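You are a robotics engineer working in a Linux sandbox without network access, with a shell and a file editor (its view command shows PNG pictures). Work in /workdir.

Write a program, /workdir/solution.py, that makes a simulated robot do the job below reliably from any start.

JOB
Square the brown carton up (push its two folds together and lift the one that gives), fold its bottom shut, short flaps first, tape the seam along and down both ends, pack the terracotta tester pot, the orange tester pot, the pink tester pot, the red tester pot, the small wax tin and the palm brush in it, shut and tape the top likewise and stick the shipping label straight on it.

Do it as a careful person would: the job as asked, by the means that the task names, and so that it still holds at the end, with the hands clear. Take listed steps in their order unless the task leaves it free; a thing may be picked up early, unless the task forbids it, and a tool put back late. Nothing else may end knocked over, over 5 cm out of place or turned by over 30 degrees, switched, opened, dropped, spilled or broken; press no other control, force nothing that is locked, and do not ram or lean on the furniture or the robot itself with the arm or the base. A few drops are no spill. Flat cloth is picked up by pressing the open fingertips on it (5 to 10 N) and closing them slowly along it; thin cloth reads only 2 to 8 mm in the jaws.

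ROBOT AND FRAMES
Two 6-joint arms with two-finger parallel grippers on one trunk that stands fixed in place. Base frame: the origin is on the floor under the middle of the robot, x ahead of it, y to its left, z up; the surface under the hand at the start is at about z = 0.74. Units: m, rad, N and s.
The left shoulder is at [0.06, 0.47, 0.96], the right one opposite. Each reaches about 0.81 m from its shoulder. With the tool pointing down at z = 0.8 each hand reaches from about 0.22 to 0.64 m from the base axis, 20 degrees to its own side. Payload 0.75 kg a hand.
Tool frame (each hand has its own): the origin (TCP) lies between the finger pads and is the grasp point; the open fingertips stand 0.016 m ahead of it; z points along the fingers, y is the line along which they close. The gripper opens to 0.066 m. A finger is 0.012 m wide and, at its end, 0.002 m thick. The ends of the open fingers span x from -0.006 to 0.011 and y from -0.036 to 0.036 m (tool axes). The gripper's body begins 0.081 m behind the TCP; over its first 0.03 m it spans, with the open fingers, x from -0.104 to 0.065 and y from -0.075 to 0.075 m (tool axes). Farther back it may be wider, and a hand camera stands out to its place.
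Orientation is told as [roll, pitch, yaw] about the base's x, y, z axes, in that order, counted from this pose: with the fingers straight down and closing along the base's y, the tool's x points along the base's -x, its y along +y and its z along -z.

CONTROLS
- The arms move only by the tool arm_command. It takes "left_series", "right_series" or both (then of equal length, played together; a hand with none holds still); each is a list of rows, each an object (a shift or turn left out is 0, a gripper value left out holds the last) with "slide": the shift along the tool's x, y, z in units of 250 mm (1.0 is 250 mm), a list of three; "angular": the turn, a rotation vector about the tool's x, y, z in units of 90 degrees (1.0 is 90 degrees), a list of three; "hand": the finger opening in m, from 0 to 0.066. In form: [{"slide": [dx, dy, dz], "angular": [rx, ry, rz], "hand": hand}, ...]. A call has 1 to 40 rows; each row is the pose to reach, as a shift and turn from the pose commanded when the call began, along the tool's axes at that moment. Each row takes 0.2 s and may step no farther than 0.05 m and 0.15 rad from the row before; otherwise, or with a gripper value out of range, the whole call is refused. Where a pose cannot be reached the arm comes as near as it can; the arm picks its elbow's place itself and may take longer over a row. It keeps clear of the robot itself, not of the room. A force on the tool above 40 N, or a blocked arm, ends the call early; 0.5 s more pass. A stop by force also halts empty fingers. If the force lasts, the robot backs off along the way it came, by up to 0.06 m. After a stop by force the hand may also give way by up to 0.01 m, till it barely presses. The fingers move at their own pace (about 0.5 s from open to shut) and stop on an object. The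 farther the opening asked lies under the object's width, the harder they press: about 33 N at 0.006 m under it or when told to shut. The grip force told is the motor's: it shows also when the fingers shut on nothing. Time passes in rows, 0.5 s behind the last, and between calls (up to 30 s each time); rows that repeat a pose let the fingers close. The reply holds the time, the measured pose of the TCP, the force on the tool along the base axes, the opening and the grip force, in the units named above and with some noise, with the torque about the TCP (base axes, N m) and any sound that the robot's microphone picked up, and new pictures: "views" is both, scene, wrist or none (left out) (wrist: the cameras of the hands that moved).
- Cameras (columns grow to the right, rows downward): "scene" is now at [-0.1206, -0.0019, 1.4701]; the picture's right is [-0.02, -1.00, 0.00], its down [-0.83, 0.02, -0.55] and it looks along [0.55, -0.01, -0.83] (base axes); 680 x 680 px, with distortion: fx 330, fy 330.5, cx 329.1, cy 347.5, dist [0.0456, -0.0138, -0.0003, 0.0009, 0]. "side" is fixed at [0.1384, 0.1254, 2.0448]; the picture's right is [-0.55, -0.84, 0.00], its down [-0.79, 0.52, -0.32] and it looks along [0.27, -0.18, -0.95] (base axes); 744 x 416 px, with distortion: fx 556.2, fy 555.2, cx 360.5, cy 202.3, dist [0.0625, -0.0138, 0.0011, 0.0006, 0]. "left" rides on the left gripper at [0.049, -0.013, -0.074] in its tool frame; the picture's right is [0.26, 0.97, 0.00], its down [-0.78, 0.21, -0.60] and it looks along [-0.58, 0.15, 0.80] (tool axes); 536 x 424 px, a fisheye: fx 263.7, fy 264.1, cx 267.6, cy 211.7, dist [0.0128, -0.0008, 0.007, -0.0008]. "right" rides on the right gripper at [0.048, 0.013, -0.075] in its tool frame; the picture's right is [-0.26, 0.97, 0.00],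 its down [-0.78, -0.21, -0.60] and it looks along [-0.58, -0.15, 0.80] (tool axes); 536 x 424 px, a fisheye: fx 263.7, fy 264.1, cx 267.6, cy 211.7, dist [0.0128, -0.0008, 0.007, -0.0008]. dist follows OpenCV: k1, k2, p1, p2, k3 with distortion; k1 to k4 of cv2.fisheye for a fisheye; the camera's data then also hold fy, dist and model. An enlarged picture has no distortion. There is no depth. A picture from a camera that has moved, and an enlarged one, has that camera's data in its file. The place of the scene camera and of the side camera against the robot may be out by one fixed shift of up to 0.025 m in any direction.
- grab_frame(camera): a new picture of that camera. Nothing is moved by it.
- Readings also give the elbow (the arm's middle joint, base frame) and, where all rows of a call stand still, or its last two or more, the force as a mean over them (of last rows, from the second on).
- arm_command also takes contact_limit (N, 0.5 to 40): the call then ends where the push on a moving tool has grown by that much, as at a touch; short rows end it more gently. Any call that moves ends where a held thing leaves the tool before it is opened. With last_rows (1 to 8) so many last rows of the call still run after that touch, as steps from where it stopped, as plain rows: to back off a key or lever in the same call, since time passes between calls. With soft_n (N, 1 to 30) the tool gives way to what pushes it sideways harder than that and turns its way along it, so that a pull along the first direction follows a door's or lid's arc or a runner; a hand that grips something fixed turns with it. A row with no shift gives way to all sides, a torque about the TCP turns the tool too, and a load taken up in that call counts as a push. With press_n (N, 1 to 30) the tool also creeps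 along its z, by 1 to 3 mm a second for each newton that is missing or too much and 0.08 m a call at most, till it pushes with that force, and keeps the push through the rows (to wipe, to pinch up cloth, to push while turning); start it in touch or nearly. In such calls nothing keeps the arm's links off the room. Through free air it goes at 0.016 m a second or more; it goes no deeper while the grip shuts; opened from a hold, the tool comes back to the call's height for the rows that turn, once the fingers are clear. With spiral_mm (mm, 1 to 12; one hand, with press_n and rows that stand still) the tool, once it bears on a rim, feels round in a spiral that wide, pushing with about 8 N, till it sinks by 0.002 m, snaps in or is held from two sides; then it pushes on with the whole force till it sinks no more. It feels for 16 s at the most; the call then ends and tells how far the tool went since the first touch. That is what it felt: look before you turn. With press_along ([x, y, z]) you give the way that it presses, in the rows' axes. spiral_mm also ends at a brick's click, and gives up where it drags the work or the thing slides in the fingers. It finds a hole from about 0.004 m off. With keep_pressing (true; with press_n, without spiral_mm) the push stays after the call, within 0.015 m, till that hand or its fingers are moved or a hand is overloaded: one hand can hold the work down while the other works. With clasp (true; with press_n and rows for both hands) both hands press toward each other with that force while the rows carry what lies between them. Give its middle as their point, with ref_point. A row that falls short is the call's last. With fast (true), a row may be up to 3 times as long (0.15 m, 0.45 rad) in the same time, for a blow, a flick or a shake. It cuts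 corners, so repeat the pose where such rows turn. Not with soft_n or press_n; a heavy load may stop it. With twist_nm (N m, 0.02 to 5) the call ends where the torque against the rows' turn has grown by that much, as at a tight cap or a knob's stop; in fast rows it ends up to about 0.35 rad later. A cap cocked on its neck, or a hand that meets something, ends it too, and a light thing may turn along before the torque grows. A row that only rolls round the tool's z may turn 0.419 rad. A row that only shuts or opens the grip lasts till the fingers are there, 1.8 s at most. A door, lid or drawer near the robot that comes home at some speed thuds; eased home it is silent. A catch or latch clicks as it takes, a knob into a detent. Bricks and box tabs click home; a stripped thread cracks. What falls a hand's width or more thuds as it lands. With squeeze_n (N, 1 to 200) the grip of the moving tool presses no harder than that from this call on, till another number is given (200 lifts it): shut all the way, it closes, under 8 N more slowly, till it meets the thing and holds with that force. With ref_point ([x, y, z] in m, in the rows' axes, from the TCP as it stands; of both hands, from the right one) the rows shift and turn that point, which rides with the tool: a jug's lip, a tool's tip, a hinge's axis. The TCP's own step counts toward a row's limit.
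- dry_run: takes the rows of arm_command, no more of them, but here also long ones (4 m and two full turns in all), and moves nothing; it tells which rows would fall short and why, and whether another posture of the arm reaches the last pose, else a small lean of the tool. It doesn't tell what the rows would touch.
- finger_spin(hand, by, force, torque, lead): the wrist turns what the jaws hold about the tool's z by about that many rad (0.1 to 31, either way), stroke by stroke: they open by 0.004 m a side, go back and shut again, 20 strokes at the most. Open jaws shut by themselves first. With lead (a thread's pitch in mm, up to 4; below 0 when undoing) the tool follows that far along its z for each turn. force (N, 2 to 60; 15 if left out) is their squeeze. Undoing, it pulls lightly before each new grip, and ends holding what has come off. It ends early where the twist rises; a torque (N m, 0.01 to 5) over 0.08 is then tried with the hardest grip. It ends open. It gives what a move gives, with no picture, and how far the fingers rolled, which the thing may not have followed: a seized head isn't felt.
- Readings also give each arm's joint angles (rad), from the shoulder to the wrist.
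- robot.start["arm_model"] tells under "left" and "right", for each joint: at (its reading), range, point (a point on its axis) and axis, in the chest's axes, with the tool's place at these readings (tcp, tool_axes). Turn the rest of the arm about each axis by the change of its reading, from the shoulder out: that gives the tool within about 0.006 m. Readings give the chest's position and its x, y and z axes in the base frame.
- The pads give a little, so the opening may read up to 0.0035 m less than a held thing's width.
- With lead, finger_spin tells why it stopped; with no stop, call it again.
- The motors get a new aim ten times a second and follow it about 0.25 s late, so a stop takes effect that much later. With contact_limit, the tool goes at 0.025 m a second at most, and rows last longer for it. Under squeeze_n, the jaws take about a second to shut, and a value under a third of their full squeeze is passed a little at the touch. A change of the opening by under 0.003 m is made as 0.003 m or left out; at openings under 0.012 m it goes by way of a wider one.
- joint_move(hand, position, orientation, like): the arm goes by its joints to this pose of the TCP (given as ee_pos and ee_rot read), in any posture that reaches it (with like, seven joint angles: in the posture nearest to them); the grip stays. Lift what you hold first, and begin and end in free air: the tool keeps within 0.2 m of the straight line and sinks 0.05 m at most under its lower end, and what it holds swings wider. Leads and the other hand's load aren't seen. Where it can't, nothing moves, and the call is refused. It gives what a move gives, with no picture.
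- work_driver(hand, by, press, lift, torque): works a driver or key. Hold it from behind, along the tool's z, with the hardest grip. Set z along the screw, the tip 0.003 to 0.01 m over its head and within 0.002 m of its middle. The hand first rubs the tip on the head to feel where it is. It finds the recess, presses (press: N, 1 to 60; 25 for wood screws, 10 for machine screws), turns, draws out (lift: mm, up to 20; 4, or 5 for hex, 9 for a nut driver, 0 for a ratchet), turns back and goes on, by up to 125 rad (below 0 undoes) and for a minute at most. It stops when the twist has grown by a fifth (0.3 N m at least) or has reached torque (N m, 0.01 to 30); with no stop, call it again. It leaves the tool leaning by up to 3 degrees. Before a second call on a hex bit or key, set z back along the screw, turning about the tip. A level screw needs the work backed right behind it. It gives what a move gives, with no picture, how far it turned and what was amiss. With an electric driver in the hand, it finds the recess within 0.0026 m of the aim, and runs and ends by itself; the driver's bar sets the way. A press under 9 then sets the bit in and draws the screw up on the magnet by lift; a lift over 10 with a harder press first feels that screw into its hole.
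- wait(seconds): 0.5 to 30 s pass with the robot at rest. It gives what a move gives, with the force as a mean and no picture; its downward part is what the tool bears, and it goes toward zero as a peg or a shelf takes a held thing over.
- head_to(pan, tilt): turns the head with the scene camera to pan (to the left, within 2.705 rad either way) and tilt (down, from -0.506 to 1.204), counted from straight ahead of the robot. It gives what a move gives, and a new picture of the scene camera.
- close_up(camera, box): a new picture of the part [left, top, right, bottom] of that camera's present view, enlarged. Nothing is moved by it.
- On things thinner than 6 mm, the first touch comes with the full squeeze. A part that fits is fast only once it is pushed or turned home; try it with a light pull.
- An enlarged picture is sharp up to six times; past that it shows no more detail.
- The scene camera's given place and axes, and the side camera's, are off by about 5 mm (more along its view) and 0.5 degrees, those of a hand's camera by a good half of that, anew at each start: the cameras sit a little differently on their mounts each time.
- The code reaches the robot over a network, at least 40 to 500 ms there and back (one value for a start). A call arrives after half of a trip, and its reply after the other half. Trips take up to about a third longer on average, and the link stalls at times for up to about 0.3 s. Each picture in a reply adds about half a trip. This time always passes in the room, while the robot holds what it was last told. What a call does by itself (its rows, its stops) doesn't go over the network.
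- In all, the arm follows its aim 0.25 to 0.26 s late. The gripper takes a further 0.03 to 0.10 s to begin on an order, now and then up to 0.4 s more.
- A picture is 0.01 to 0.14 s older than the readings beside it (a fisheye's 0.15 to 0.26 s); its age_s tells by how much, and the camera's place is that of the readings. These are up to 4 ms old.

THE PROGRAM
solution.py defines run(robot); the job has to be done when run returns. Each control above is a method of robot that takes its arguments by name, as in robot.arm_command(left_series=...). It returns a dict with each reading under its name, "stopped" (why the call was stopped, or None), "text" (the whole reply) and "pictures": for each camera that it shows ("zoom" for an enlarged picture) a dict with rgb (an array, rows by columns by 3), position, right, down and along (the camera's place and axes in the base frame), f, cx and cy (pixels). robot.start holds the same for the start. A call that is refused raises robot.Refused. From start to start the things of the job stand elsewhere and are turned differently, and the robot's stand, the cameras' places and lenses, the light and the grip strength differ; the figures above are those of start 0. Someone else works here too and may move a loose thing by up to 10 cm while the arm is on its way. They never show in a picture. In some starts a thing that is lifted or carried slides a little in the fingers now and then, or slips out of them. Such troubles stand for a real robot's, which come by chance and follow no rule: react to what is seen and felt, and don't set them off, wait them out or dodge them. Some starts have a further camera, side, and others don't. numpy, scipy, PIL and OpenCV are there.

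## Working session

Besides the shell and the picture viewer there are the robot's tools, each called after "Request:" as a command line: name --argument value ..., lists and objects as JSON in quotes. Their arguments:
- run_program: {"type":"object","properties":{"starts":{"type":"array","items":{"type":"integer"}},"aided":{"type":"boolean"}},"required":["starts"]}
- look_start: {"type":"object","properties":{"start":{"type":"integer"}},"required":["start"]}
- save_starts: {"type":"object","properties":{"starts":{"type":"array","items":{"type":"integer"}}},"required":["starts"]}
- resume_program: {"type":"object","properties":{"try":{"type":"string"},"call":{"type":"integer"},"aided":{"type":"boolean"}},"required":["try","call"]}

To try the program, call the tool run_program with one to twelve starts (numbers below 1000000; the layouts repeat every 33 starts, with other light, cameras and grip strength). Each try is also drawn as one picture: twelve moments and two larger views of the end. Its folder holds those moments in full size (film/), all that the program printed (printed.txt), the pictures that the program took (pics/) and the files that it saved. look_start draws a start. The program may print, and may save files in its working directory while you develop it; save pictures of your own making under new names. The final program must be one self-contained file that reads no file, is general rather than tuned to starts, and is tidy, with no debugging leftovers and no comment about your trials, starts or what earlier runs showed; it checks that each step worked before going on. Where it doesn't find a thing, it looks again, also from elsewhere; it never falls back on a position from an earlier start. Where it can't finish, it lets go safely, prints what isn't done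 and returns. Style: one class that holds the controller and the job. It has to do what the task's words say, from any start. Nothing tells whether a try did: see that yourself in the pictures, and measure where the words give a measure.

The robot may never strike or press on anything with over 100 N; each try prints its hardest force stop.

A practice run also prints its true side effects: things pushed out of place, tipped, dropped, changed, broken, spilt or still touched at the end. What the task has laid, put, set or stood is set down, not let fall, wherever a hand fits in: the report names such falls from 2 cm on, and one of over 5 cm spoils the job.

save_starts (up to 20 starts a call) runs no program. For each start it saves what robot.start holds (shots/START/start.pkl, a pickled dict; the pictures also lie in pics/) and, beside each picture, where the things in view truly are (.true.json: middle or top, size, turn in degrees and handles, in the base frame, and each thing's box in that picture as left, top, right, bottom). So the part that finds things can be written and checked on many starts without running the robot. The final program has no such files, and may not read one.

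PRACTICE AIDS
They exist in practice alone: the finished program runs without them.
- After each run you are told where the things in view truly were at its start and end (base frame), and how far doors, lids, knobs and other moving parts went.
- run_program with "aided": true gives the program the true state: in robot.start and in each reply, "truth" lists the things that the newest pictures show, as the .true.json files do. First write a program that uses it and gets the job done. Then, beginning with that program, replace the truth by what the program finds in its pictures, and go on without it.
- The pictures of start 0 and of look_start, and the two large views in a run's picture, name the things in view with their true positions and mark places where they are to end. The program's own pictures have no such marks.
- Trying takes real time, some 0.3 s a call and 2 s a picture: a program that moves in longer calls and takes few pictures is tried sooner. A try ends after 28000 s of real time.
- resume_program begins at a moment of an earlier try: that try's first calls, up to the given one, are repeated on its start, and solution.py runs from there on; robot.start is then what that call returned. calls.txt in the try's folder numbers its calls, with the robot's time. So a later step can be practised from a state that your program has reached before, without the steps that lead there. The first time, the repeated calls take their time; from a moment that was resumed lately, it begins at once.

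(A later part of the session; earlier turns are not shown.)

```bash
cd /workdir; cat src/60_tape.py src/70_job.py
```

```text
    # ------------------------------------------------------------------ taping

    def hold_seam(self):
        """The left hand takes the shut flaps over from the right one, and they walk along till it is near the middle."""
        def left(along, up, push=None, tilt=52):
            return reaching("left", self.on_box(along, 0, up), tilt, 0.05, push)

        right = self.over_seam
        self.follow({"left": [left(-0.15, 0.04, tilt=80), left(-0.13, 0.04, tilt=58), left(-0.085, 0.012)]}, speed=0.08)
        self.follow({"left": [left(-0.085, 0.003, -8 * Z)]}, speed=0.03)
        self.follow({"right": [right(-0.01, 0.015, 0), right(0.06, 0.015), right(0.06, 0.003, -8 * Z)]}, speed=0.08)
        self.follow({"left": [left(-0.085, 0.015, 0), left(-0.04, 0.015), left(-0.04, 0.003, -12 * Z)]}, speed=0.08)
        self.follow({"right": [right(0.06, 0.02, 0), right(0.16, 0.1)]})

    def take_gun(self):
        """Takes the gun by its handle, once the hand's camera has seen it there."""
        def holding(up, back=0.0):
            roller, G = gun_pose(self.gun)
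            return tipped(roller + G @ (GUN_GRIP + up * Z - back * slant(X, 30)), G @ leaning(0, 30))

        self.find_gun()
        self.approach({"right": [holding(0.14), holding(0.05, 0.03)]}, 0.05)
        self.make_up("right")
        self.gun = self.confirm("right", "tape gun", lambda x: gun_parts(*gun_pose(x)), self.gun, GUN_LEVEL, 0.4)
        self.follow({"right": [holding(0.02, 0.03), holding(0)]}, speed=0.06)
        self.make_up("right")
        self.grip("right", 0.0)
        if not 0.015 < self.opening("right") < 0.027:
            raise RuntimeError("the fingers missed the tape gun")
        self.hold_gun(GUN_HELD)
        self.swing({"right": [holding(0.16)]}, speed=0.08)

    def hold_gun(self, hold):
        """Notes the hand's pose in the gun's axes, from its tilt and the fingertips' shift."""
        R = leaning(0, hold[0])
        self.in_hand = (GUN_GRIP + hold[1:] - R @ TIP, R)
        self.contact["right"] = -R.T @ self.in_hand[0]

    def measure_gun(self):
        """Sees how the gun has settled in the fingers."""
        def model(hold):
            G = R @ leaning(0, hold[0]).T
            return gun_parts(p + R @ TIP - G @ (GUN_GRIP + hold[1:]), G)

        p, R = self.pose("right")
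        middle = p + R @ self.contact["right"] / 2
        top = top_view(self.look_close(middle, 0.45), middle, 0.45, 0.001, self.hiding())
        hold, quality = fit([top], model, GUN_HELD, (12, 0.01, 0.004, 0.002), (24, 16, 12, 8, 6, 4, 3, 2, 2))
        self.quality = (quality, hold)
        if quality < 0.5:
            raise RuntimeError("the tape gun isn't in the hand as it should be")
        self.hold_gun(hold)
        if np.abs((hold - GUN_HELD) / (15, 0.025, 0.015, 0.015)).max() > 1:
            raise RuntimeError("the tape gun slid in the fingers")

    def gun_at(self, along, up, lean, push=None, across=0.0):
        """A waypoint that has the roller on the seam's line and the handle leaning toward the box's right end."""
        nose = slant(-self.axis, lean)
        G = np.stack([nose, np.cross(np.cross(self.axis, Z), nose), np.cross(self.axis, Z)], axis=1)
        return self.on_box(along, across, up) + G @ self.in_hand[0], G @ self.in_hand[1], None, push

    def flip_wrist(self, to):
        """Takes the right wrist through its straight posture to a waypoint while the roller stays in its place."""
        start, roller = self.q["right"], self.contact["right"]
        end = next(q for q in self.postures("right", *to[:2]) if q[4] * start[4] < 0)
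        places = [p + R @ roller for p, R in (self.aim["right"], to[:2])]
        steps, q = [], start
        for t in np.linspace(0, 1, 25)[1:]:
            wrist = (start + t * (end - start))[3:]

            def miss(arm):
                p, R = self.pose_at("right", np.r_[arm, wrist])
                return p + R @ roller - places[0] - t * (places[1] - places[0])

            q = np.r_[least_squares(miss, q[:3]).x, wrist]
            steps.append(q)
        self.lead_joints("right", steps, spin=0.3)

    def roll(self, *path, speed=0.04):
        """Leads the roller through places (along, up) with a lean and a push (toward the left end, downward)."""
        return self.follow({"right": [self.gun_at(along, up, lean, -leftward * self.axis - down * Z)
                                      for along, up, lean, leftward, down in path]}, speed=speed)

    def roll_on(self, way, *path):
        """Like roll; at each place it steers back to the path, and makes up for where the surface turns out to be."""
        for place in path:
            self.roll(place)
            off = self.held_back("right")
            felt = np.clip(off @ way, -0.01, 0.008) * way
            self.trim["right"] = self.trim["right"] + felt - self.felt - np.clip(0.6 * (off - off @ way * way), -0.004, 0.004)
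            self.felt = felt

    def start_strip(self):
        """Sticks the tape on the right end, and rolls it up and over the edge till it holds the flaps."""
        self.swing({"right": [self.gun_at(0.2, 0.03, 52), self.gun_at(0.13, -TAPE_DOWN, 52), self.gun_at(0.12, 0.03, 35)]})
        self.roll((0.17, 0.015, 52, 0, 0), speed=0.08)
        self.measure_gun()
        self.roll((ON_END + 0.025, 0, 52, 0, 0), (ON_END + 0.012, -TAPE_DOWN - 0.004, 52, 0, 0), speed=0.08)
        self.make_up("right")
        self.heard.clear()
        self.roll_on(-self.axis, *((ON_END, up - TAPE_DOWN, 54 + 150 * up, 3, 0) for up in (0.004, 0.012, 0.022)))
        self.heard = [sound for sound in self.heard if sound != "snap"]
        self.roll((ON_END, -0.003, 60, 3, 0))
        self.ease("right")
        self.roll((ON_END + 0.003, 0.012, 52, 0, 0), (ON_END - 0.004, ON_TOP + 0.016, 35, 0, 0))
        self.flip_wrist(self.gun_at(ON_END - 0.008, ON_TOP + 0.016, -20))
        self.roll((LENGTH / 2 - 0.001, ON_TOP + 0.012, -20, 0, 0))
        self.make_up("right")
        self.roll_on(-Z, *((along, ON_TOP, -20, 0, 3.5) for along in (0.107, 0.098, 0.085, 0.068)))
        if "rip" not in self.heard or "snap" in self.heard:
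            raise RuntimeError("the tape didn't take on the box")

    def finish_strip(self):
        """Rolls the tape on along the seam and down the left end, where the gun's blade cuts it."""
        def holding(up, push=None):
            return tipped(self.on_box(-0.06, 0.066, up), leaning(bearing(self.axis) - 41, 60), 0.01, push)

        self.follow({"left": [reaching("left", self.on_box(-0.045, 0, 0.02), 52, push=0),
                              reaching("left", self.on_box(-0.12, 0.04, 0.06), 45)]})
        self.approach({"left": [holding(0.03), holding(0.003, -15 * Z)]}, speed=0.05)
        self.roll_on(-Z, *((along, ON_TOP, -20, 0, 3.5) for along in (0.02, -0.03, -0.075, -0.103)))
        self.ease("right")
        self.roll((-ON_END - 0.008, ON_TOP + 0.006, -50, 0, 0), (-ON_END - 0.012, -0.006, -62, 0, 0))
        self.make_up("right")
        self.roll_on(self.axis, *((-ON_END, -down, -62, -2.5, 0.5) for down in (0.012, 0.02, 0.032, TAPE_DOWN)))
        self.roll((-ON_END, -TAPE_DOWN, -36, -2, 0))
        self.roll((-ON_END - 0.03, 0.01 - TAPE_DOWN, -36, 0, 0), (-ON_END - 0.03, 0.06, -30, 0, 0), (0.03, 0.08, -20, 0, 0), speed=0.1)
        self.follow({"left": [holding(0.03, 0)]})
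        self.park("left")

    def raise_gun(self):
        """Takes the gun from wherever it is at the box to above its right end."""
        p, R = self.aim["right"]
        roller = p + R @ self.contact["right"]
        self.ease("right")
        self.move("right", p + max(self.rim[2] + 0.06 - roller[2], 0) * Z, push=0, speed=0.08)
        if R @ self.in_hand[1].T[:, 0] @ self.axis > 0:
            self.roll((0.06, 0.08, -20, 0, 0), speed=0.1)
            self.flip_wrist(self.gun_at(0.08, 0.08, 25))
        self.roll((0.2, 0.06, 40, 0, 0), speed=0.15)

    def put_gun_back(self):
        roller, G = gun_pose(self.gun)
        p, R = roller + G @ self.in_hand[0], G @ self.in_hand[1]
        self.swing({"right": [(p + 0.16 * Z, R)]})
        self.swing({"right": [(p + 0.03 * Z, R), (p, R)]}, speed=0.1)
        self.contact["right"] = TIP
        self.make_up("right")
        self.move("right", p - 0.002 * Z, speed=0.03)
        self.grip("right", 0.05)
        self.in_hand = None
        self.ease("right")
        self.move("right", p + 0.015 * Z - 0.03 * R[:, 2])
        self.swing({"right": [(p + 0.16 * Z, R)]})

    def taped(self, view, along, up):
        """The share of places on the seam's line where the colour is warmer than that of the card beside them."""
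        points = [[self.on_box(a, across, u) for across in (-0.045, -0.008, 0.008, 0.045)] for a, u in np.broadcast(along, up)]
        tone = sample(smooth(view), project(view, points)) / view["table"]
        warm = (tone[..., 0] - tone[..., 2]) / tone.sum(axis=-1)
        return np.mean(warm[:, 1:3].min(axis=1) > warm[:, ::3].min(axis=1) + 0.06)

    def strip_whole(self):
        """Looks whether the tape lies on the seam and on both ends."""
        end, down = LENGTH / 2 + CARD, np.linspace(-0.008, -0.03, 8)
        self.swing({"right": [looking(self.on_box(end, 0, -0.02), bearing(self.axis) + 180, 42, 0.19)]}, OPEN)
        right = self.taped(self.look("right"), end, down)
        self.park()
        view = self.look_close(self.rim, 0.36)
        return min(right, self.taped(view, np.linspace(-0.1, 0.1, 30), 0.003), self.taped(view, -end, down)) > 0.8

    # ------------------------------------------------------------------ the job

    def put_back(self, hand, name, place, R):
        """Sets a carried thing down where it was taken from; notes one that slipped out over the box."""
        p = self.aim[hand][0]
        over_box = clearance(level_of(p, TABLE)[None], self.box_ground()) < 0.05
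        self.slipped, self.upset = name if over_box else None, True
        try:
            if self.opening(hand) > 0.02:
                self.shift(hand, lift_over(*self.aim[hand], self.box_ground()) * Z, speed=0.08)
                self.put(hand, name, place, R)
        finally:
            self.carried = None

    def let_go(self, hand):
        """Sets down what a hand holds and takes it clear."""
        if hand == "right" and self.in_hand and self.opening(hand) > 0.01:
            self.raise_gun()
            self.put_gun_back()
            return self.park(hand)
        if self.carried and self.carried[0] == hand:
            self.put_back(*self.carried)
        self.contact[hand] = TIP
        self.in_hand = None if hand == "right" else self.in_hand
        self.ease(hand)
        p, R = self.aim[hand]
        clear = p - 0.06 * max(0.7 + R[2, 2], 0) * R[:, 2]
        for goal in (clear + 0.01 * Z, level_of(clear, max(p[2], 0.96))):
            with contextlib.suppress(RuntimeError):
                self.move(hand, goal, opening=min(self.opening(hand) + 0.008, OPEN), push=0, speed=0.08, squeeze_n=200)
        self.park(hand)

    def attempt(self, step, *arguments, hands=HANDS, tries=3):
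        """Runs a step; after a trouble the hands let go and it begins anew."""
        for left in range(tries)[::-1]:
            try:
                return step(*arguments)
            except RuntimeError as trouble:
                if not left:
                    raise
                print(f"{trouble}; trying again")
                for hand in hands:
                    self.let_go(hand)

    def look_round(self):
        self.survey()
        self.find_gun()
        self.find_label()

    def square_up(self, pokes):
        self.rim, self.box = None, []
        self.make_room()
        self.open_carton(next(pokes))
        if abs(self.find_box([0] * 4, 0, lying=True)[0]) > 15:
            raise RuntimeError("the carton didn't stay square")

    def set_upright(self, lower):
        """Stands the lying carton in the work place, on its lower flaps or on its shut bottom."""
        self.stand_up(self.rim, self.axis, level_of(WORK, TABLE + HEIGHT / 2 + (FLAP if lower == 0 else 0.002)), heading(WORK[2]))
        self.park()
        self.rim, self.axis = level_of(WORK, TABLE), heading(WORK[2])
        self.find_box([0] * 4, lower)

    def shut(self, lower):
        self.fold_short_flaps()
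        self.fold_long_flaps()
        self.hold_seam()
        self.park("right")
        self.find_box([90] * 4, lower)

    def begin_taping(self):
        self.take_gun()
        self.start_strip()

    def tape(self, lower):
        """Lays a strip over the held seam, and another one where that isn't whole."""
        for again in range(3):
            if again:
                self.swing({"left": [reaching("left", self.on_box(-0.2, 0, 0.08), 70)], "right": [self.over_seam(-0.01, 0.09)]}, OPEN)
                self.press_seam()
                self.hold_seam()
                self.park("right")
                self.find_box([90] * 4, lower)
            self.attempt(self.begin_taping, hands=["right"], tries=4)
            try:
                self.finish_strip()
            except RuntimeError as trouble:
                print(trouble)
                self.let_go("left")
            self.let_go("right")
            if self.strip_whole():
                return
        raise RuntimeError("the tape doesn't lie as it should")

    def turn_over(self):
        self.lay_down(level_of(ON_SIDE, TABLE + WIDTH / 2 + CARD), heading(ON_SIDE[2]))
        self.park()
        self.rim, self.axis = level_of(ON_SIDE, TABLE), heading(ON_SIDE[2])
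        self.find_box([0] * 4, lying=True)
        self.set_upright(None)

    def pack_things(self):
        for _ in range(4 * len(THINGS)):
            self.park()
            self.find_box([0] * 4)
            self.find_things()
            if not self.things:
                return
            self.pack(next(name for name in THINGS if name in self.things))
        raise RuntimeError("a thing stays out of the right hand's reach")

    def steps(self):
        return {"finding the carton, the tape gun and the label": [self.take_hold, lambda: self.attempt(self.look_round)],
                "squaring the carton up": [lambda: self.attempt(self.square_up, itertools.cycle((0.009, 0.0105, 0.0075, 0.012)), tries=8)],
                "folding the bottom shut": [lambda: self.set_upright(0), lambda: self.shut(0)],
                "taping the bottom": [lambda: self.tape(0)],
                "packing": [self.turn_over, lambda: self.attempt(self.pack_things, tries=8)],
                "shutting the top": [lambda: self.shut(None)],
                "taping the top": [lambda: self.tape(None)],
                "labelling": [lambda: self.attempt(self.stick_label), self.check_label]}

    def work(self):
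        steps = self.steps()
        try:
            for name in list(steps):
                for part in steps[name]:
                    part()
                del steps[name]
            print("The carton is packed, taped and labelled.")
        except (RuntimeError, self.robot.Refused) as trouble:
            print(f"Stopped, as {trouble}. Not done: {'; '.join(steps)}.")
            for hand in HANDS:
                with contextlib.suppress(RuntimeError, self.robot.Refused):
                    self.let_go(hand)
```

```bash
cd /workdir; cat src/30_ctrl.py src/40_look.py
```

```text
class CartonJob:
    """The controller of the two arms and the steps of the job."""

    def __init__(self, robot):
        self.robot = robot
        self.now = robot.start
        self.errors = dict.fromkeys(CAMERAS, Errors(np.zeros(6), np.zeros(6), np.zeros(3)))
        self.aim = {hand: self.pose(hand) for hand in HANDS}
        self.sent = dict(self.aim)
        self.q = {hand: self.joints(hand) for hand in HANDS}
        self.way = {hand: np.zeros(6) for hand in HANDS}
        self.push = {hand: np.zeros(3) for hand in HANDS}
        self.trim = {hand: np.zeros(3) for hand in HANDS}
        self.contact, self.felt = dict.fromkeys(HANDS, TIP), np.zeros(3)
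        self.heard, self.tables, self.lens = [], {}, None
        self.things, self.packed, self.box, self.filled = {}, [], [], np.zeros(len(PLACES))
        self.carried, self.slipped, self.upset = None, None, False
        self.flat = self.gun = self.label = self.in_hand = self.rim = self.axis = None

    # ------------------------------------------------------------------ moving

    def call(self, name, **arguments):
        reply = getattr(self.robot, name)(**arguments)
        if "left_ee_pos" in reply:
            self.now = reply
        for line in reply["text"].splitlines():
            self.heard += line[7:].split(", ") if line.startswith("heard: ") else []
        return reply

    def take_hold(self):
        """Commands each hand to where it is, so that the commanded pose is known."""
        for hand in HANDS:
            self.start_afresh(hand)
            self.set_joints(hand)

    def start_afresh(self, hand):
        self.aim[hand], self.sent[hand] = self.pose(hand), self.read_pose(hand)
        self.q[hand] = self.joints(hand) + self.errors[hand].joints
        self.way[hand], self.push[hand], self.trim[hand] = np.zeros(6), np.zeros(3), np.zeros(3)

    def joints(self, hand):
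        return np.delete(self.now[hand + "_joint angles"], 2) * JOINT_SIGN[hand]

    def read_pose(self, hand):
        angles = self.now[hand + "_ee_rot"]
        return vec(*self.now[hand + "_ee_pos"]), Rotation.from_euler("xyz", angles).as_matrix() @ TOOL_DOWN

    def pose(self, hand):
        """Where the TCP truly is."""
        return corrected(hand, self.joints(hand), self.errors[hand], *self.read_pose(hand))

    def pose_at(self, hand, q):
        p, R = arm_chain(hand, q)[:2]
        return p + self.errors[hand].base, R

    def postures(self, hand, p, R):
        return postures(hand, p - self.errors[hand].base, R)

    def opening(self, hand):
        return self.now[hand + "_opening"]

    def held_back(self, hand):
        """How far the tool's working point rests from where it was sent."""
        (p, R), (aim_p, aim_R) = self.pose(hand), self.aim[hand]
        return p - aim_p + (R - aim_R) @ self.contact[hand]

    def rows_for(self, paths, speed, spin):
        """Cuts the hands' waypoints (place, axes, opening, push; None keeps) into rows that are played together."""
        rows = {hand: [] for hand in paths}
        at = {hand: (*self.aim[hand], None, self.push[hand]) for hand in paths}
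        for points in zip(*paths.values()):
            legs, count = {}, 1
            for hand, point in zip(paths, points):
                p, R, opening, push = (*point, None, None)[:4]
                p = at[hand][0] if p is None else np.asarray(p, float)
                R = at[hand][1] if R is None else R
                push = at[hand][3] if push is None else push + np.zeros(3)
                legs[hand] = (p - at[hand][0], rotvec(at[hand][1].T @ R), opening, push - at[hand][3])
                count = max(count, np.linalg.norm(legs[hand][0]) / min(0.2 * speed, 0.034),
                            np.linalg.norm(legs[hand][1]) / min(0.2 * spin, 0.105), np.linalg.norm(legs[hand][3]) / 2)
            count = int(np.ceil(count - 1e-6))
            for hand, (shift, twist, opening, more) in legs.items():
                p, R, _, push = at[hand]
                rows[hand] += [(p + t * shift, R @ Rotation.from_rotvec(t * twist).as_matrix(), opening, push + t * more)
                               for t in np.linspace(0, 1, count + 1)[1:]]
                at[hand] = rows[hand][-1]
        return rows

    def led_rows(self, hand, rows):
        """The rows, each with the pose to command so that the lagging joints arrive there, the joints' way and their angles."""
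        q, way, led = self.q[hand], self.way[hand], []
        for p, R, opening, push, *given in rows:
            nxt = given[0] if given else eased_joints(hand, p + self.trim[hand] - self.errors[hand].base, R, q)
            if joint_margin(nxt) < min(0.01, joint_margin(q)):
                raise RuntimeError(f"the {hand} hand can't reach {np.round(p, 3)}")
            way, q = np.clip(way + (nxt - q) / 0.002, -1, 1), nxt
            ask = q - self.errors[hand].joints - joint_lag(hand, q, way, -push, self.contact[hand])
            led.append(Row(arm_chain(hand, ask)[:2], (p, R), opening, push, way, q))
        return led

    def short_rows(self, led):
        """Splits the rows that step farther than the robot allows."""
        short = {hand: [] for hand in led}
        for rows in zip(*led.values()):
            froms = [short[hand][-1].sent if short[hand] else self.sent[hand] for hand in led]
            count = int(max(steps_between(start, row.sent, 0.048, 0.145) for start, row in zip(froms, rows))) + 1
            for hand, start, row in zip(led, froms, rows):
                short[hand] += [row._replace(sent=between(start, row.sent, t)) for t in np.linspace(0, 1, count + 1)[1:]]
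        return short

    def play(self, rows, **options):
        """Sends the rows; raises where the robot stops short."""
        led = self.short_rows({hand: self.led_rows(hand, rows[hand]) for hand in rows})
        while any(led.values()):
            count = min([40] + [k for hand in led for k, row in enumerate(led[hand][:40])
                                if np.linalg.norm(rotvec(self.sent[hand][1].T @ row.sent[1])) > 2.8])
            series = {}
            for hand in led:
                p, R = self.sent[hand]
                series[hand + "_series"] = [
                    {"slide": (R.T @ (row.sent[0] - p) / 0.25).tolist(), "angular": (rotvec(R.T @ row.sent[1]) / (np.pi / 2)).tolist(),
                     **({} if row.opening is None else {"hand": float(row.opening)})} for row in led[hand][:count]]
            reply = self.call("arm_command", **series, **options)
            for hand in led:
                self.sent[hand], self.aim[hand], _, self.push[hand], self.way[hand], self.q[hand] = led[hand][:count][-1]
                del led[hand][:count]
            short = [hand for hand in led if f"{hand} hand out of reach" in reply["text"]
                     and steps_between(self.pose(hand), self.aim[hand], 0.015, 0.08) > 1]
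            if reply["stopped"] or short:
                for hand in short or HANDS:
                    self.start_afresh(hand)
                raise RuntimeError(reply["stopped"] or f"the {short[0]} hand fell short")

    def follow(self, paths, speed=0.15, spin=0.5, rest=0, **options):
        rows = self.rows_for(paths, speed, spin)
        self.play({hand: series + series[-1:] * rest for hand, series in rows.items()}, **options)

    def make_up(self, hand):
        """From now on commands a hand farther by as much as it rests short."""
        self.trim[hand] = np.clip(self.trim[hand] - np.clip(self.held_back(hand), -0.01, 0.01), -0.02, 0.02)
        self.follow({hand: [(None, None)]}, rest=1)

    def ease(self, hand):
        self.trim[hand] = np.zeros(3)
        self.felt = self.felt * (hand == "left")

    def move(self, hand, p=None, R=None, opening=None, push=None, **options):
        self.follow({hand: [(p, R, opening, push)]}, **options)

    def shift(self, hand, by, **options):
        self.move(hand, self.aim[hand][0] + by, **options)

    def grip(self, hand, opening, **options):
        self.move(hand, opening=opening, rest=2, **options)

    def posture_for(self, hand, path):
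        """The joint angles at a path's first waypoint from which the arm follows it best, and how well."""
        rated = [(min(path_margin(hand, q, path), 0.3) - 0.01 * np.abs(q - self.q[hand]).sum(), q)
                 for q in self.postures(hand, *path[0][:2])]
        return max(rated, key=lambda entry: entry[0], default=(-1.0, None))

    def best_of(self, hand, paths):
        return max(paths, key=lambda path: self.posture_for(hand, path)[0])

    def raised(self, hand, q, lift):
        """The joint angles with the TCP higher; where that is out of reach, the whole arm is raised at its shoulder."""
        p, R = self.pose_at(hand, q)
        for higher in self.postures(hand, p + lift * Z, R)[:1]:
            return np.r_[higher[:3], q[3:]] if joint_margin(np.r_[higher[:3], q[3:]]) > 0.01 else q
        return q - 2 * lift * np.eye(6)[1]

    def swing(self, paths, opening=None, speed=0.2, over=()):
        """Takes hands through free air, and over blocks, to the first waypoints of their paths, evenly in their joints."""
        for hand, path in paths.items():
            start, end = self.q[hand], self.posture_for(hand, path)[1]
            if joint_margin(end) < 0.01:
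                raise RuntimeError(f"the {hand} hand can't reach {np.round(path[0][0], 3)}")
            steps = np.linspace(start, end, int(np.abs(end - start).max() / 0.08) + 2)
            poses = [self.pose_at(hand, q) for q in steps]
            sunk = np.linspace(poses[0][0][2], poses[-1][0][2], len(steps)) - [p[2] for p, _ in poses]
            lifts = np.maximum(sunk, maximum_filter1d([lift_over(*pose, over) for pose in poses], 3))
            steps = [self.raised(hand, q, lift) for q, lift in zip(steps, lifts)] + [end]
            self.lead_joints(hand, steps[int(lifts[0] == 0):len(lifts) + int(lifts[-1] > 0)], opening, speed)
            self.set_joints(hand)

    def lead_joints(self, hand, steps, opening=None, speed=0.2, spin=0.6):
        """Leads an arm through joint angles; the forearm doesn't roll while the wrist passes its straight posture."""
        self.ease(hand)
        steps = np.array([self.q[hand], *steps])
        bend = steps[:, 4] - self.errors[hand].joints[4]
        if bend[0] * bend[-1] < 0:
            straight = np.abs(bend) < 0.2
            straight[[0, -1]] = False
            roll = np.interp(0, *(column[np.argsort(bend)] for column in (bend, steps[:, 3])))
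            steps[straight, 5] += steps[straight, 3] - roll
            steps[straight, 3] = roll
        rows = []
        for start, end in zip(steps, steps[1:]):
            count = max(steps_between(arm_chain(hand, start), arm_chain(hand, end), min(0.2 * speed, 0.034), min(0.2 * spin, 0.105)),
                        np.abs(end - start).max() / 0.2)
            rows += [(*self.pose_at(hand, q), opening, self.push[hand], q) for q in np.linspace(start, end, int(count) + 2)[1:]]
        self.play({hand: rows})

    def set_joints(self, hand):
        """Ends the drift that rows gather, by a joint move to the pose that is commanded already."""
        p, R = self.sent[hand]
        try:
            self.call("joint_move", hand=hand, position=p.tolist(),
                      like=np.insert((self.q[hand] - self.errors[hand].joints) * JOINT_SIGN[hand], 2, 0).tolist(),
                      orientation=Rotation.from_matrix(R @ TOOL_DOWN).as_euler("xyz").tolist())
        except self.robot.Refused:
            self.q[hand] = min(self.postures(hand, *self.aim[hand]), key=lambda q: np.abs(q - self.joints(hand)).sum(), default=self.q[hand])

    def approach(self, paths, opening=None, over=(), **options):
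        """Swings to the paths' first waypoints and follows the others."""
        self.swing(paths, opening, over=over)
        self.follow({hand: path[1:] for hand, path in paths.items()}, **options)

    # ------------------------------------------------------------------ looking

    def view_of(self, camera, picture):
        view = dict(picture, camera=camera, q=self.joints(camera) if camera in HANDS else None, table=self.tables.get(camera))
        return set_place(view, self.errors)

    def look(self, camera):
        return self.view_of(camera, self.call("grab_frame", camera=camera)["pictures"][camera])

    def look_close(self, point, size):
        """An enlarged scene picture, about size wide at the point."""
        lens = set_place(self.lens, self.errors)
        middle, half = project(lens, point), lens["f"] * size / 2 / ((point - lens["p"]) @ lens["R"][:, 2])
        box = np.clip(np.r_[middle - half, middle + half], 0, lens["rgb"].shape[0]).astype(int)
        return self.view_of("scene", self.call("close_up", camera="scene", box=box.tolist())["pictures"]["zoom"])

    def turn_head(self, pan, tilt):
        self.lens = self.view_of("scene", self.call("head_to", pan=pan, tilt=tilt)["pictures"]["scene"])
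        self.lens["table"] = self.tables.setdefault("scene", table_colour(self.lens))
        return self.lens

    def park(self, *hands, over=()):
        self.swing({hand: [PARKED[hand]] for hand in hands or HANDS}, OPEN, over=over)

    def survey_poses(self, hand, middle, count):
        """Poses, as unlike each other as can be, from which the hand's camera sees the flat carton."""
        found = []
        for toward, tilt, roll in itertools.product(range(0, 360, 20), (5, 20, 35, 50), range(0, 360, 20)):
            sight = slant(heading(toward), tilt)
            R = frame(sight, heading(roll)) @ turn(Y, 22)
            p = middle - 0.36 * sight - R @ HAND_CAMERA
            wrist = p - WRIST_TO_TCP * R[:, 2]
            q = (postures(hand, p, R) + [None])[0]
            if p[2] > 0.88 and 0.25 < p[0] < 0.56 and 0.18 < wrist[0] < 0.56 and joint_margin(q) > 0.25 and q[4] > 0.37:
                if abs(q[3]) < 1.3 and abs(q[5]) < 2.2 and abs(wrist[1] + SHOULDER[hand][1]) > 0.3:
                    found.append((q * [2, 2, 2, 1, 1.5, 0.7], (p, R)))
        spots = np.array([spot for spot, _ in found])
        chosen = [int(np.linalg.norm(spots - spots.mean(axis=0), axis=1).argmin())]
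        while len(chosen) < count:
            chosen.append(int(np.linalg.norm(spots[:, None] - spots[chosen], axis=2).min(axis=1).argmax()))
        return [found[k][1] for k in sorted(chosen, key=lambda k: spots[k][5])]

    def survey(self):
        """Finds the flat carton and calibrates the arms and the cameras on it."""
        self.park()
        for pan, tilt in ((HEAD_PAN, HEAD_TILT), (0.2, 1.0), (-0.6, 0.9)):
            self.flat = find_flat(self.turn_head(pan, tilt), self.arms())
            if self.flat is not None:
                break
        else:
            raise RuntimeError("the flat carton is not to be seen")
        if pan != HEAD_PAN:
            self.turn_head(HEAD_PAN, HEAD_TILT)
        views = [self.find_flat()]
        place = self.flat
        for hand in HANDS:
            for goal in self.survey_poses(hand, level_of(place, TABLE), 6):
                self.swing({hand: [goal]})
                views.append(self.look(hand))
            self.tables[hand] = np.median([table_colour(view) for view in views[-6:]], axis=0)
            self.park(hand)
        self.check_flat()
        self.flat, errors = calibrate([dict(view, table=table_colour(view)) for view in views], place)
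        for hand in HANDS:
            self.q[hand] = self.q[hand] + errors[hand].joints - self.errors[hand].joints
        self.errors = errors
        self.aim = {hand: self.pose_at(hand, self.q[hand]) for hand in HANDS}

    # ------------------------------------------------------------------ finding things

    def arms(self):
        return [part for hand in HANDS for part in arm_parts(hand, self.joints(hand) + self.errors[hand].joints, self.opening(hand))]

    def hiding(self):
        """What hides parts of the table."""
        return self.arms() + self.box

    def find_flat(self):
        for size in (0.62, 1.3):
            view = self.look_close(level_of(self.flat, TABLE), size)
            place = find_flat(view, self.arms())
            if place is not None:
                self.flat = place
                return view
        raise RuntimeError("the flat carton is not to be seen")

    def check_flat(self):
        before = self.flat
        self.find_flat()
        if np.abs((self.flat - before) * (1, 1, 0.003)).max() > 0.004:
            raise RuntimeError("the flat carton was moved")

    def table_views(self, z):
        """Top views, at a level, of the table's left and right parts."""
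        return [top_view(self.look_close(middle, 0.8), middle, 0.7, 0.002, self.hiding()) for middle in (vec(0.5, 0.08, z), vec(0.5, -0.5, z))]

    def searches(self, z, *hands):
        """Top views of the table: first the scene camera's, then one by one those from the hands' cameras."""
        yield self.table_views(z)
        for hand, place in LOOKOUTS:
            if hand in hands:
                middle = level_of(place, z)
                self.swing({hand: [looking(middle, bearing(middle - SHOULDER[hand]), 15, 0.34)]}, OPEN, over=self.hurdles())
                view = self.look(hand)
                self.park(hand, over=self.hurdles())
                yield [top_view(view, middle, 0.5, 0.002, self.box)]

    def seek(self, tops, model, others, size, least=0.45):
        """Looks closely at the likeliest places of a model on the table, and strikes them off, till it fits at one. Gives the fit and its view."""
        def likeliest(top):
            return search(top, model, [np.r_[top["grid"].mean(axis=(0, 1))[:2], other] for other in others], True)

        view = tops[0]["view"]
        for _ in range(4):
            score, guess = max(map(likeliest, tops), key=lambda entry: entry[0])
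            if score + 0.1 < least:
                break
            middle = level_of(guess, tops[0]["grid"][0, 0, 2])
            source = (view, self.box) if view["camera"] in HANDS else (self.look_close(middle, max(1.2 * size, 0.3)), self.hiding())
            close = top_view(source[0], middle, size, size / 300, source[1])
            found, quality = fit([close], model, guess, (0.01, 0.01, 1.8 / size)[:len(guess)])
            self.quality = (score, quality)
            for top in tops:
                struck = sum(painted(top, model(guess)).values()) > 0
                for seen in top["seen"].values():
                    seen[struck] = 0
            if quality > least:
                return found, close
        return None, None

    def find_fixture(self, name, hand, level, *sought):
        for tops in self.searches(level, hand):
            found = self.seek(tops, *sought)[0]
            if found is not None:
                return found
        raise RuntimeError(f"the {name} is not to be seen")

    def find_gun(self):
        self.gun = self.find_fixture("tape gun", "right", GUN_LEVEL, lambda x: gun_parts(*gun_pose(x)), range(-180, 180, 10), 0.42)

    def find_label(self):
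        self.label = self.find_fixture("label", "left", LABEL_LEVEL, feeder_parts, range(-80, 91, 10), 0.26, 0.6)

    def spot_thing(self, tops, name, missing):
        """Notes a thing like the named one that shows in top views, standing or lying, and strikes it off the missing ones."""
        def model(place):
            return thing_parts(name, place, tops[0]["view"]["p"])

        place, top = self.seek(tops, model, [()] + list(range(0, 360, 30)) * self.upset, 0.14)
        if place is not None:
            if name in PAINTS:
                paint = np.median(top["tones"][painted(top, model(place))["paint"] * top["seen"]["paint"] > 0], axis=0)
                name = min(set(missing) & set(PAINTS), key=lambda name: np.linalg.norm(paint[1:] - PAINTS[name]))
            missing.remove(name)
            self.things[name] = place

    def find_things(self):
        """Finds the things that are still to be packed; one that the box hides is taken to be where it was last seen."""
        missing = [name for name in THINGS if name not in self.packed]
        for tops in self.searches(TABLE + 0.04, *HANDS):
            for name in list(missing):
                self.spot_thing(tops, name, missing)
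            if set(missing) <= set(self.things):
                return
        name = next(name for name in missing if name not in self.things)
        if name != self.slipped:
            raise RuntimeError(f"the {name} is not to be seen")
        print(f"The {name} slipped into the box.")
        self.packed.append(name)

    def confirm(self, hand, name, model, guess, level, size):
        """Fits a model anew to the picture of a hand that is over it."""
        top = top_view(self.look(hand), level_of(guess, level), size, size / 330)
        place, quality = fit([top], model, guess, (0.01, 0.01, 1.6 / size)[:len(guess)], (12, 8, 6, 4, 3, 2))
        self.quality = quality
        if quality < 0.35 or np.linalg.norm((place - guess)[:2]) > 0.015:
            raise RuntimeError(f"the {name} is not where it was")
        return place

    def find_box(self, upper, lower=None, lying=False):
        """Fits the box, with its flaps about at the given angles, or shut below. Gives its skew and its upper flaps' angles."""
        height = WIDTH / 2 + CARD if lying else HEIGHT / 2 + (FLAP if lower == 0 else 0.001)

        def model(x):
            parts = carton_parts(x[3], x[4:], [90 if lower is None else lower] * 4)
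            level = height * cos(x[3]) if lying else height
            return placed(parts, level_of(x, TABLE + level), turn(Z, x[2]) @ turn(X, 90 * lying))

        middle = level_of(self.rim, TABLE + 1.4 * height)
        hidden, guess = self.arms() + gun_parts(*gun_pose(self.gun)), np.r_[middle[:2], bearing(self.axis), 0, upper]
        for size in (0.5, 0.8):
            view = self.look_close(middle, size)
            if size > 0.5:
                turns = [guess + yaw * np.eye(8)[2] for yaw in range(-48, 49, 6)]
                guess = search(top_view(view, middle, size, 0.004, hidden), model, turns)[1]
            x, quality = fit([top_view(view, level_of(guess, middle[2]), 0.5, 0.0012, hidden)], model, guess,
                             [0.02, 0.02, 10, 15 if lying else 3] + [1 if angle == 90 else 8 for angle in upper],
                             (16, 12, 8, 8, 6, 4, 4, 3, 2, 2))
            self.quality = quality
            if quality > 0.7:
                self.rim, self.axis = level_of(x, TABLE + height + (not lying) * HEIGHT / 2), heading(x[2])
                self.box = model(x)
                return x[3], x[4:]
        raise RuntimeError("the carton isn't as it should be")
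```

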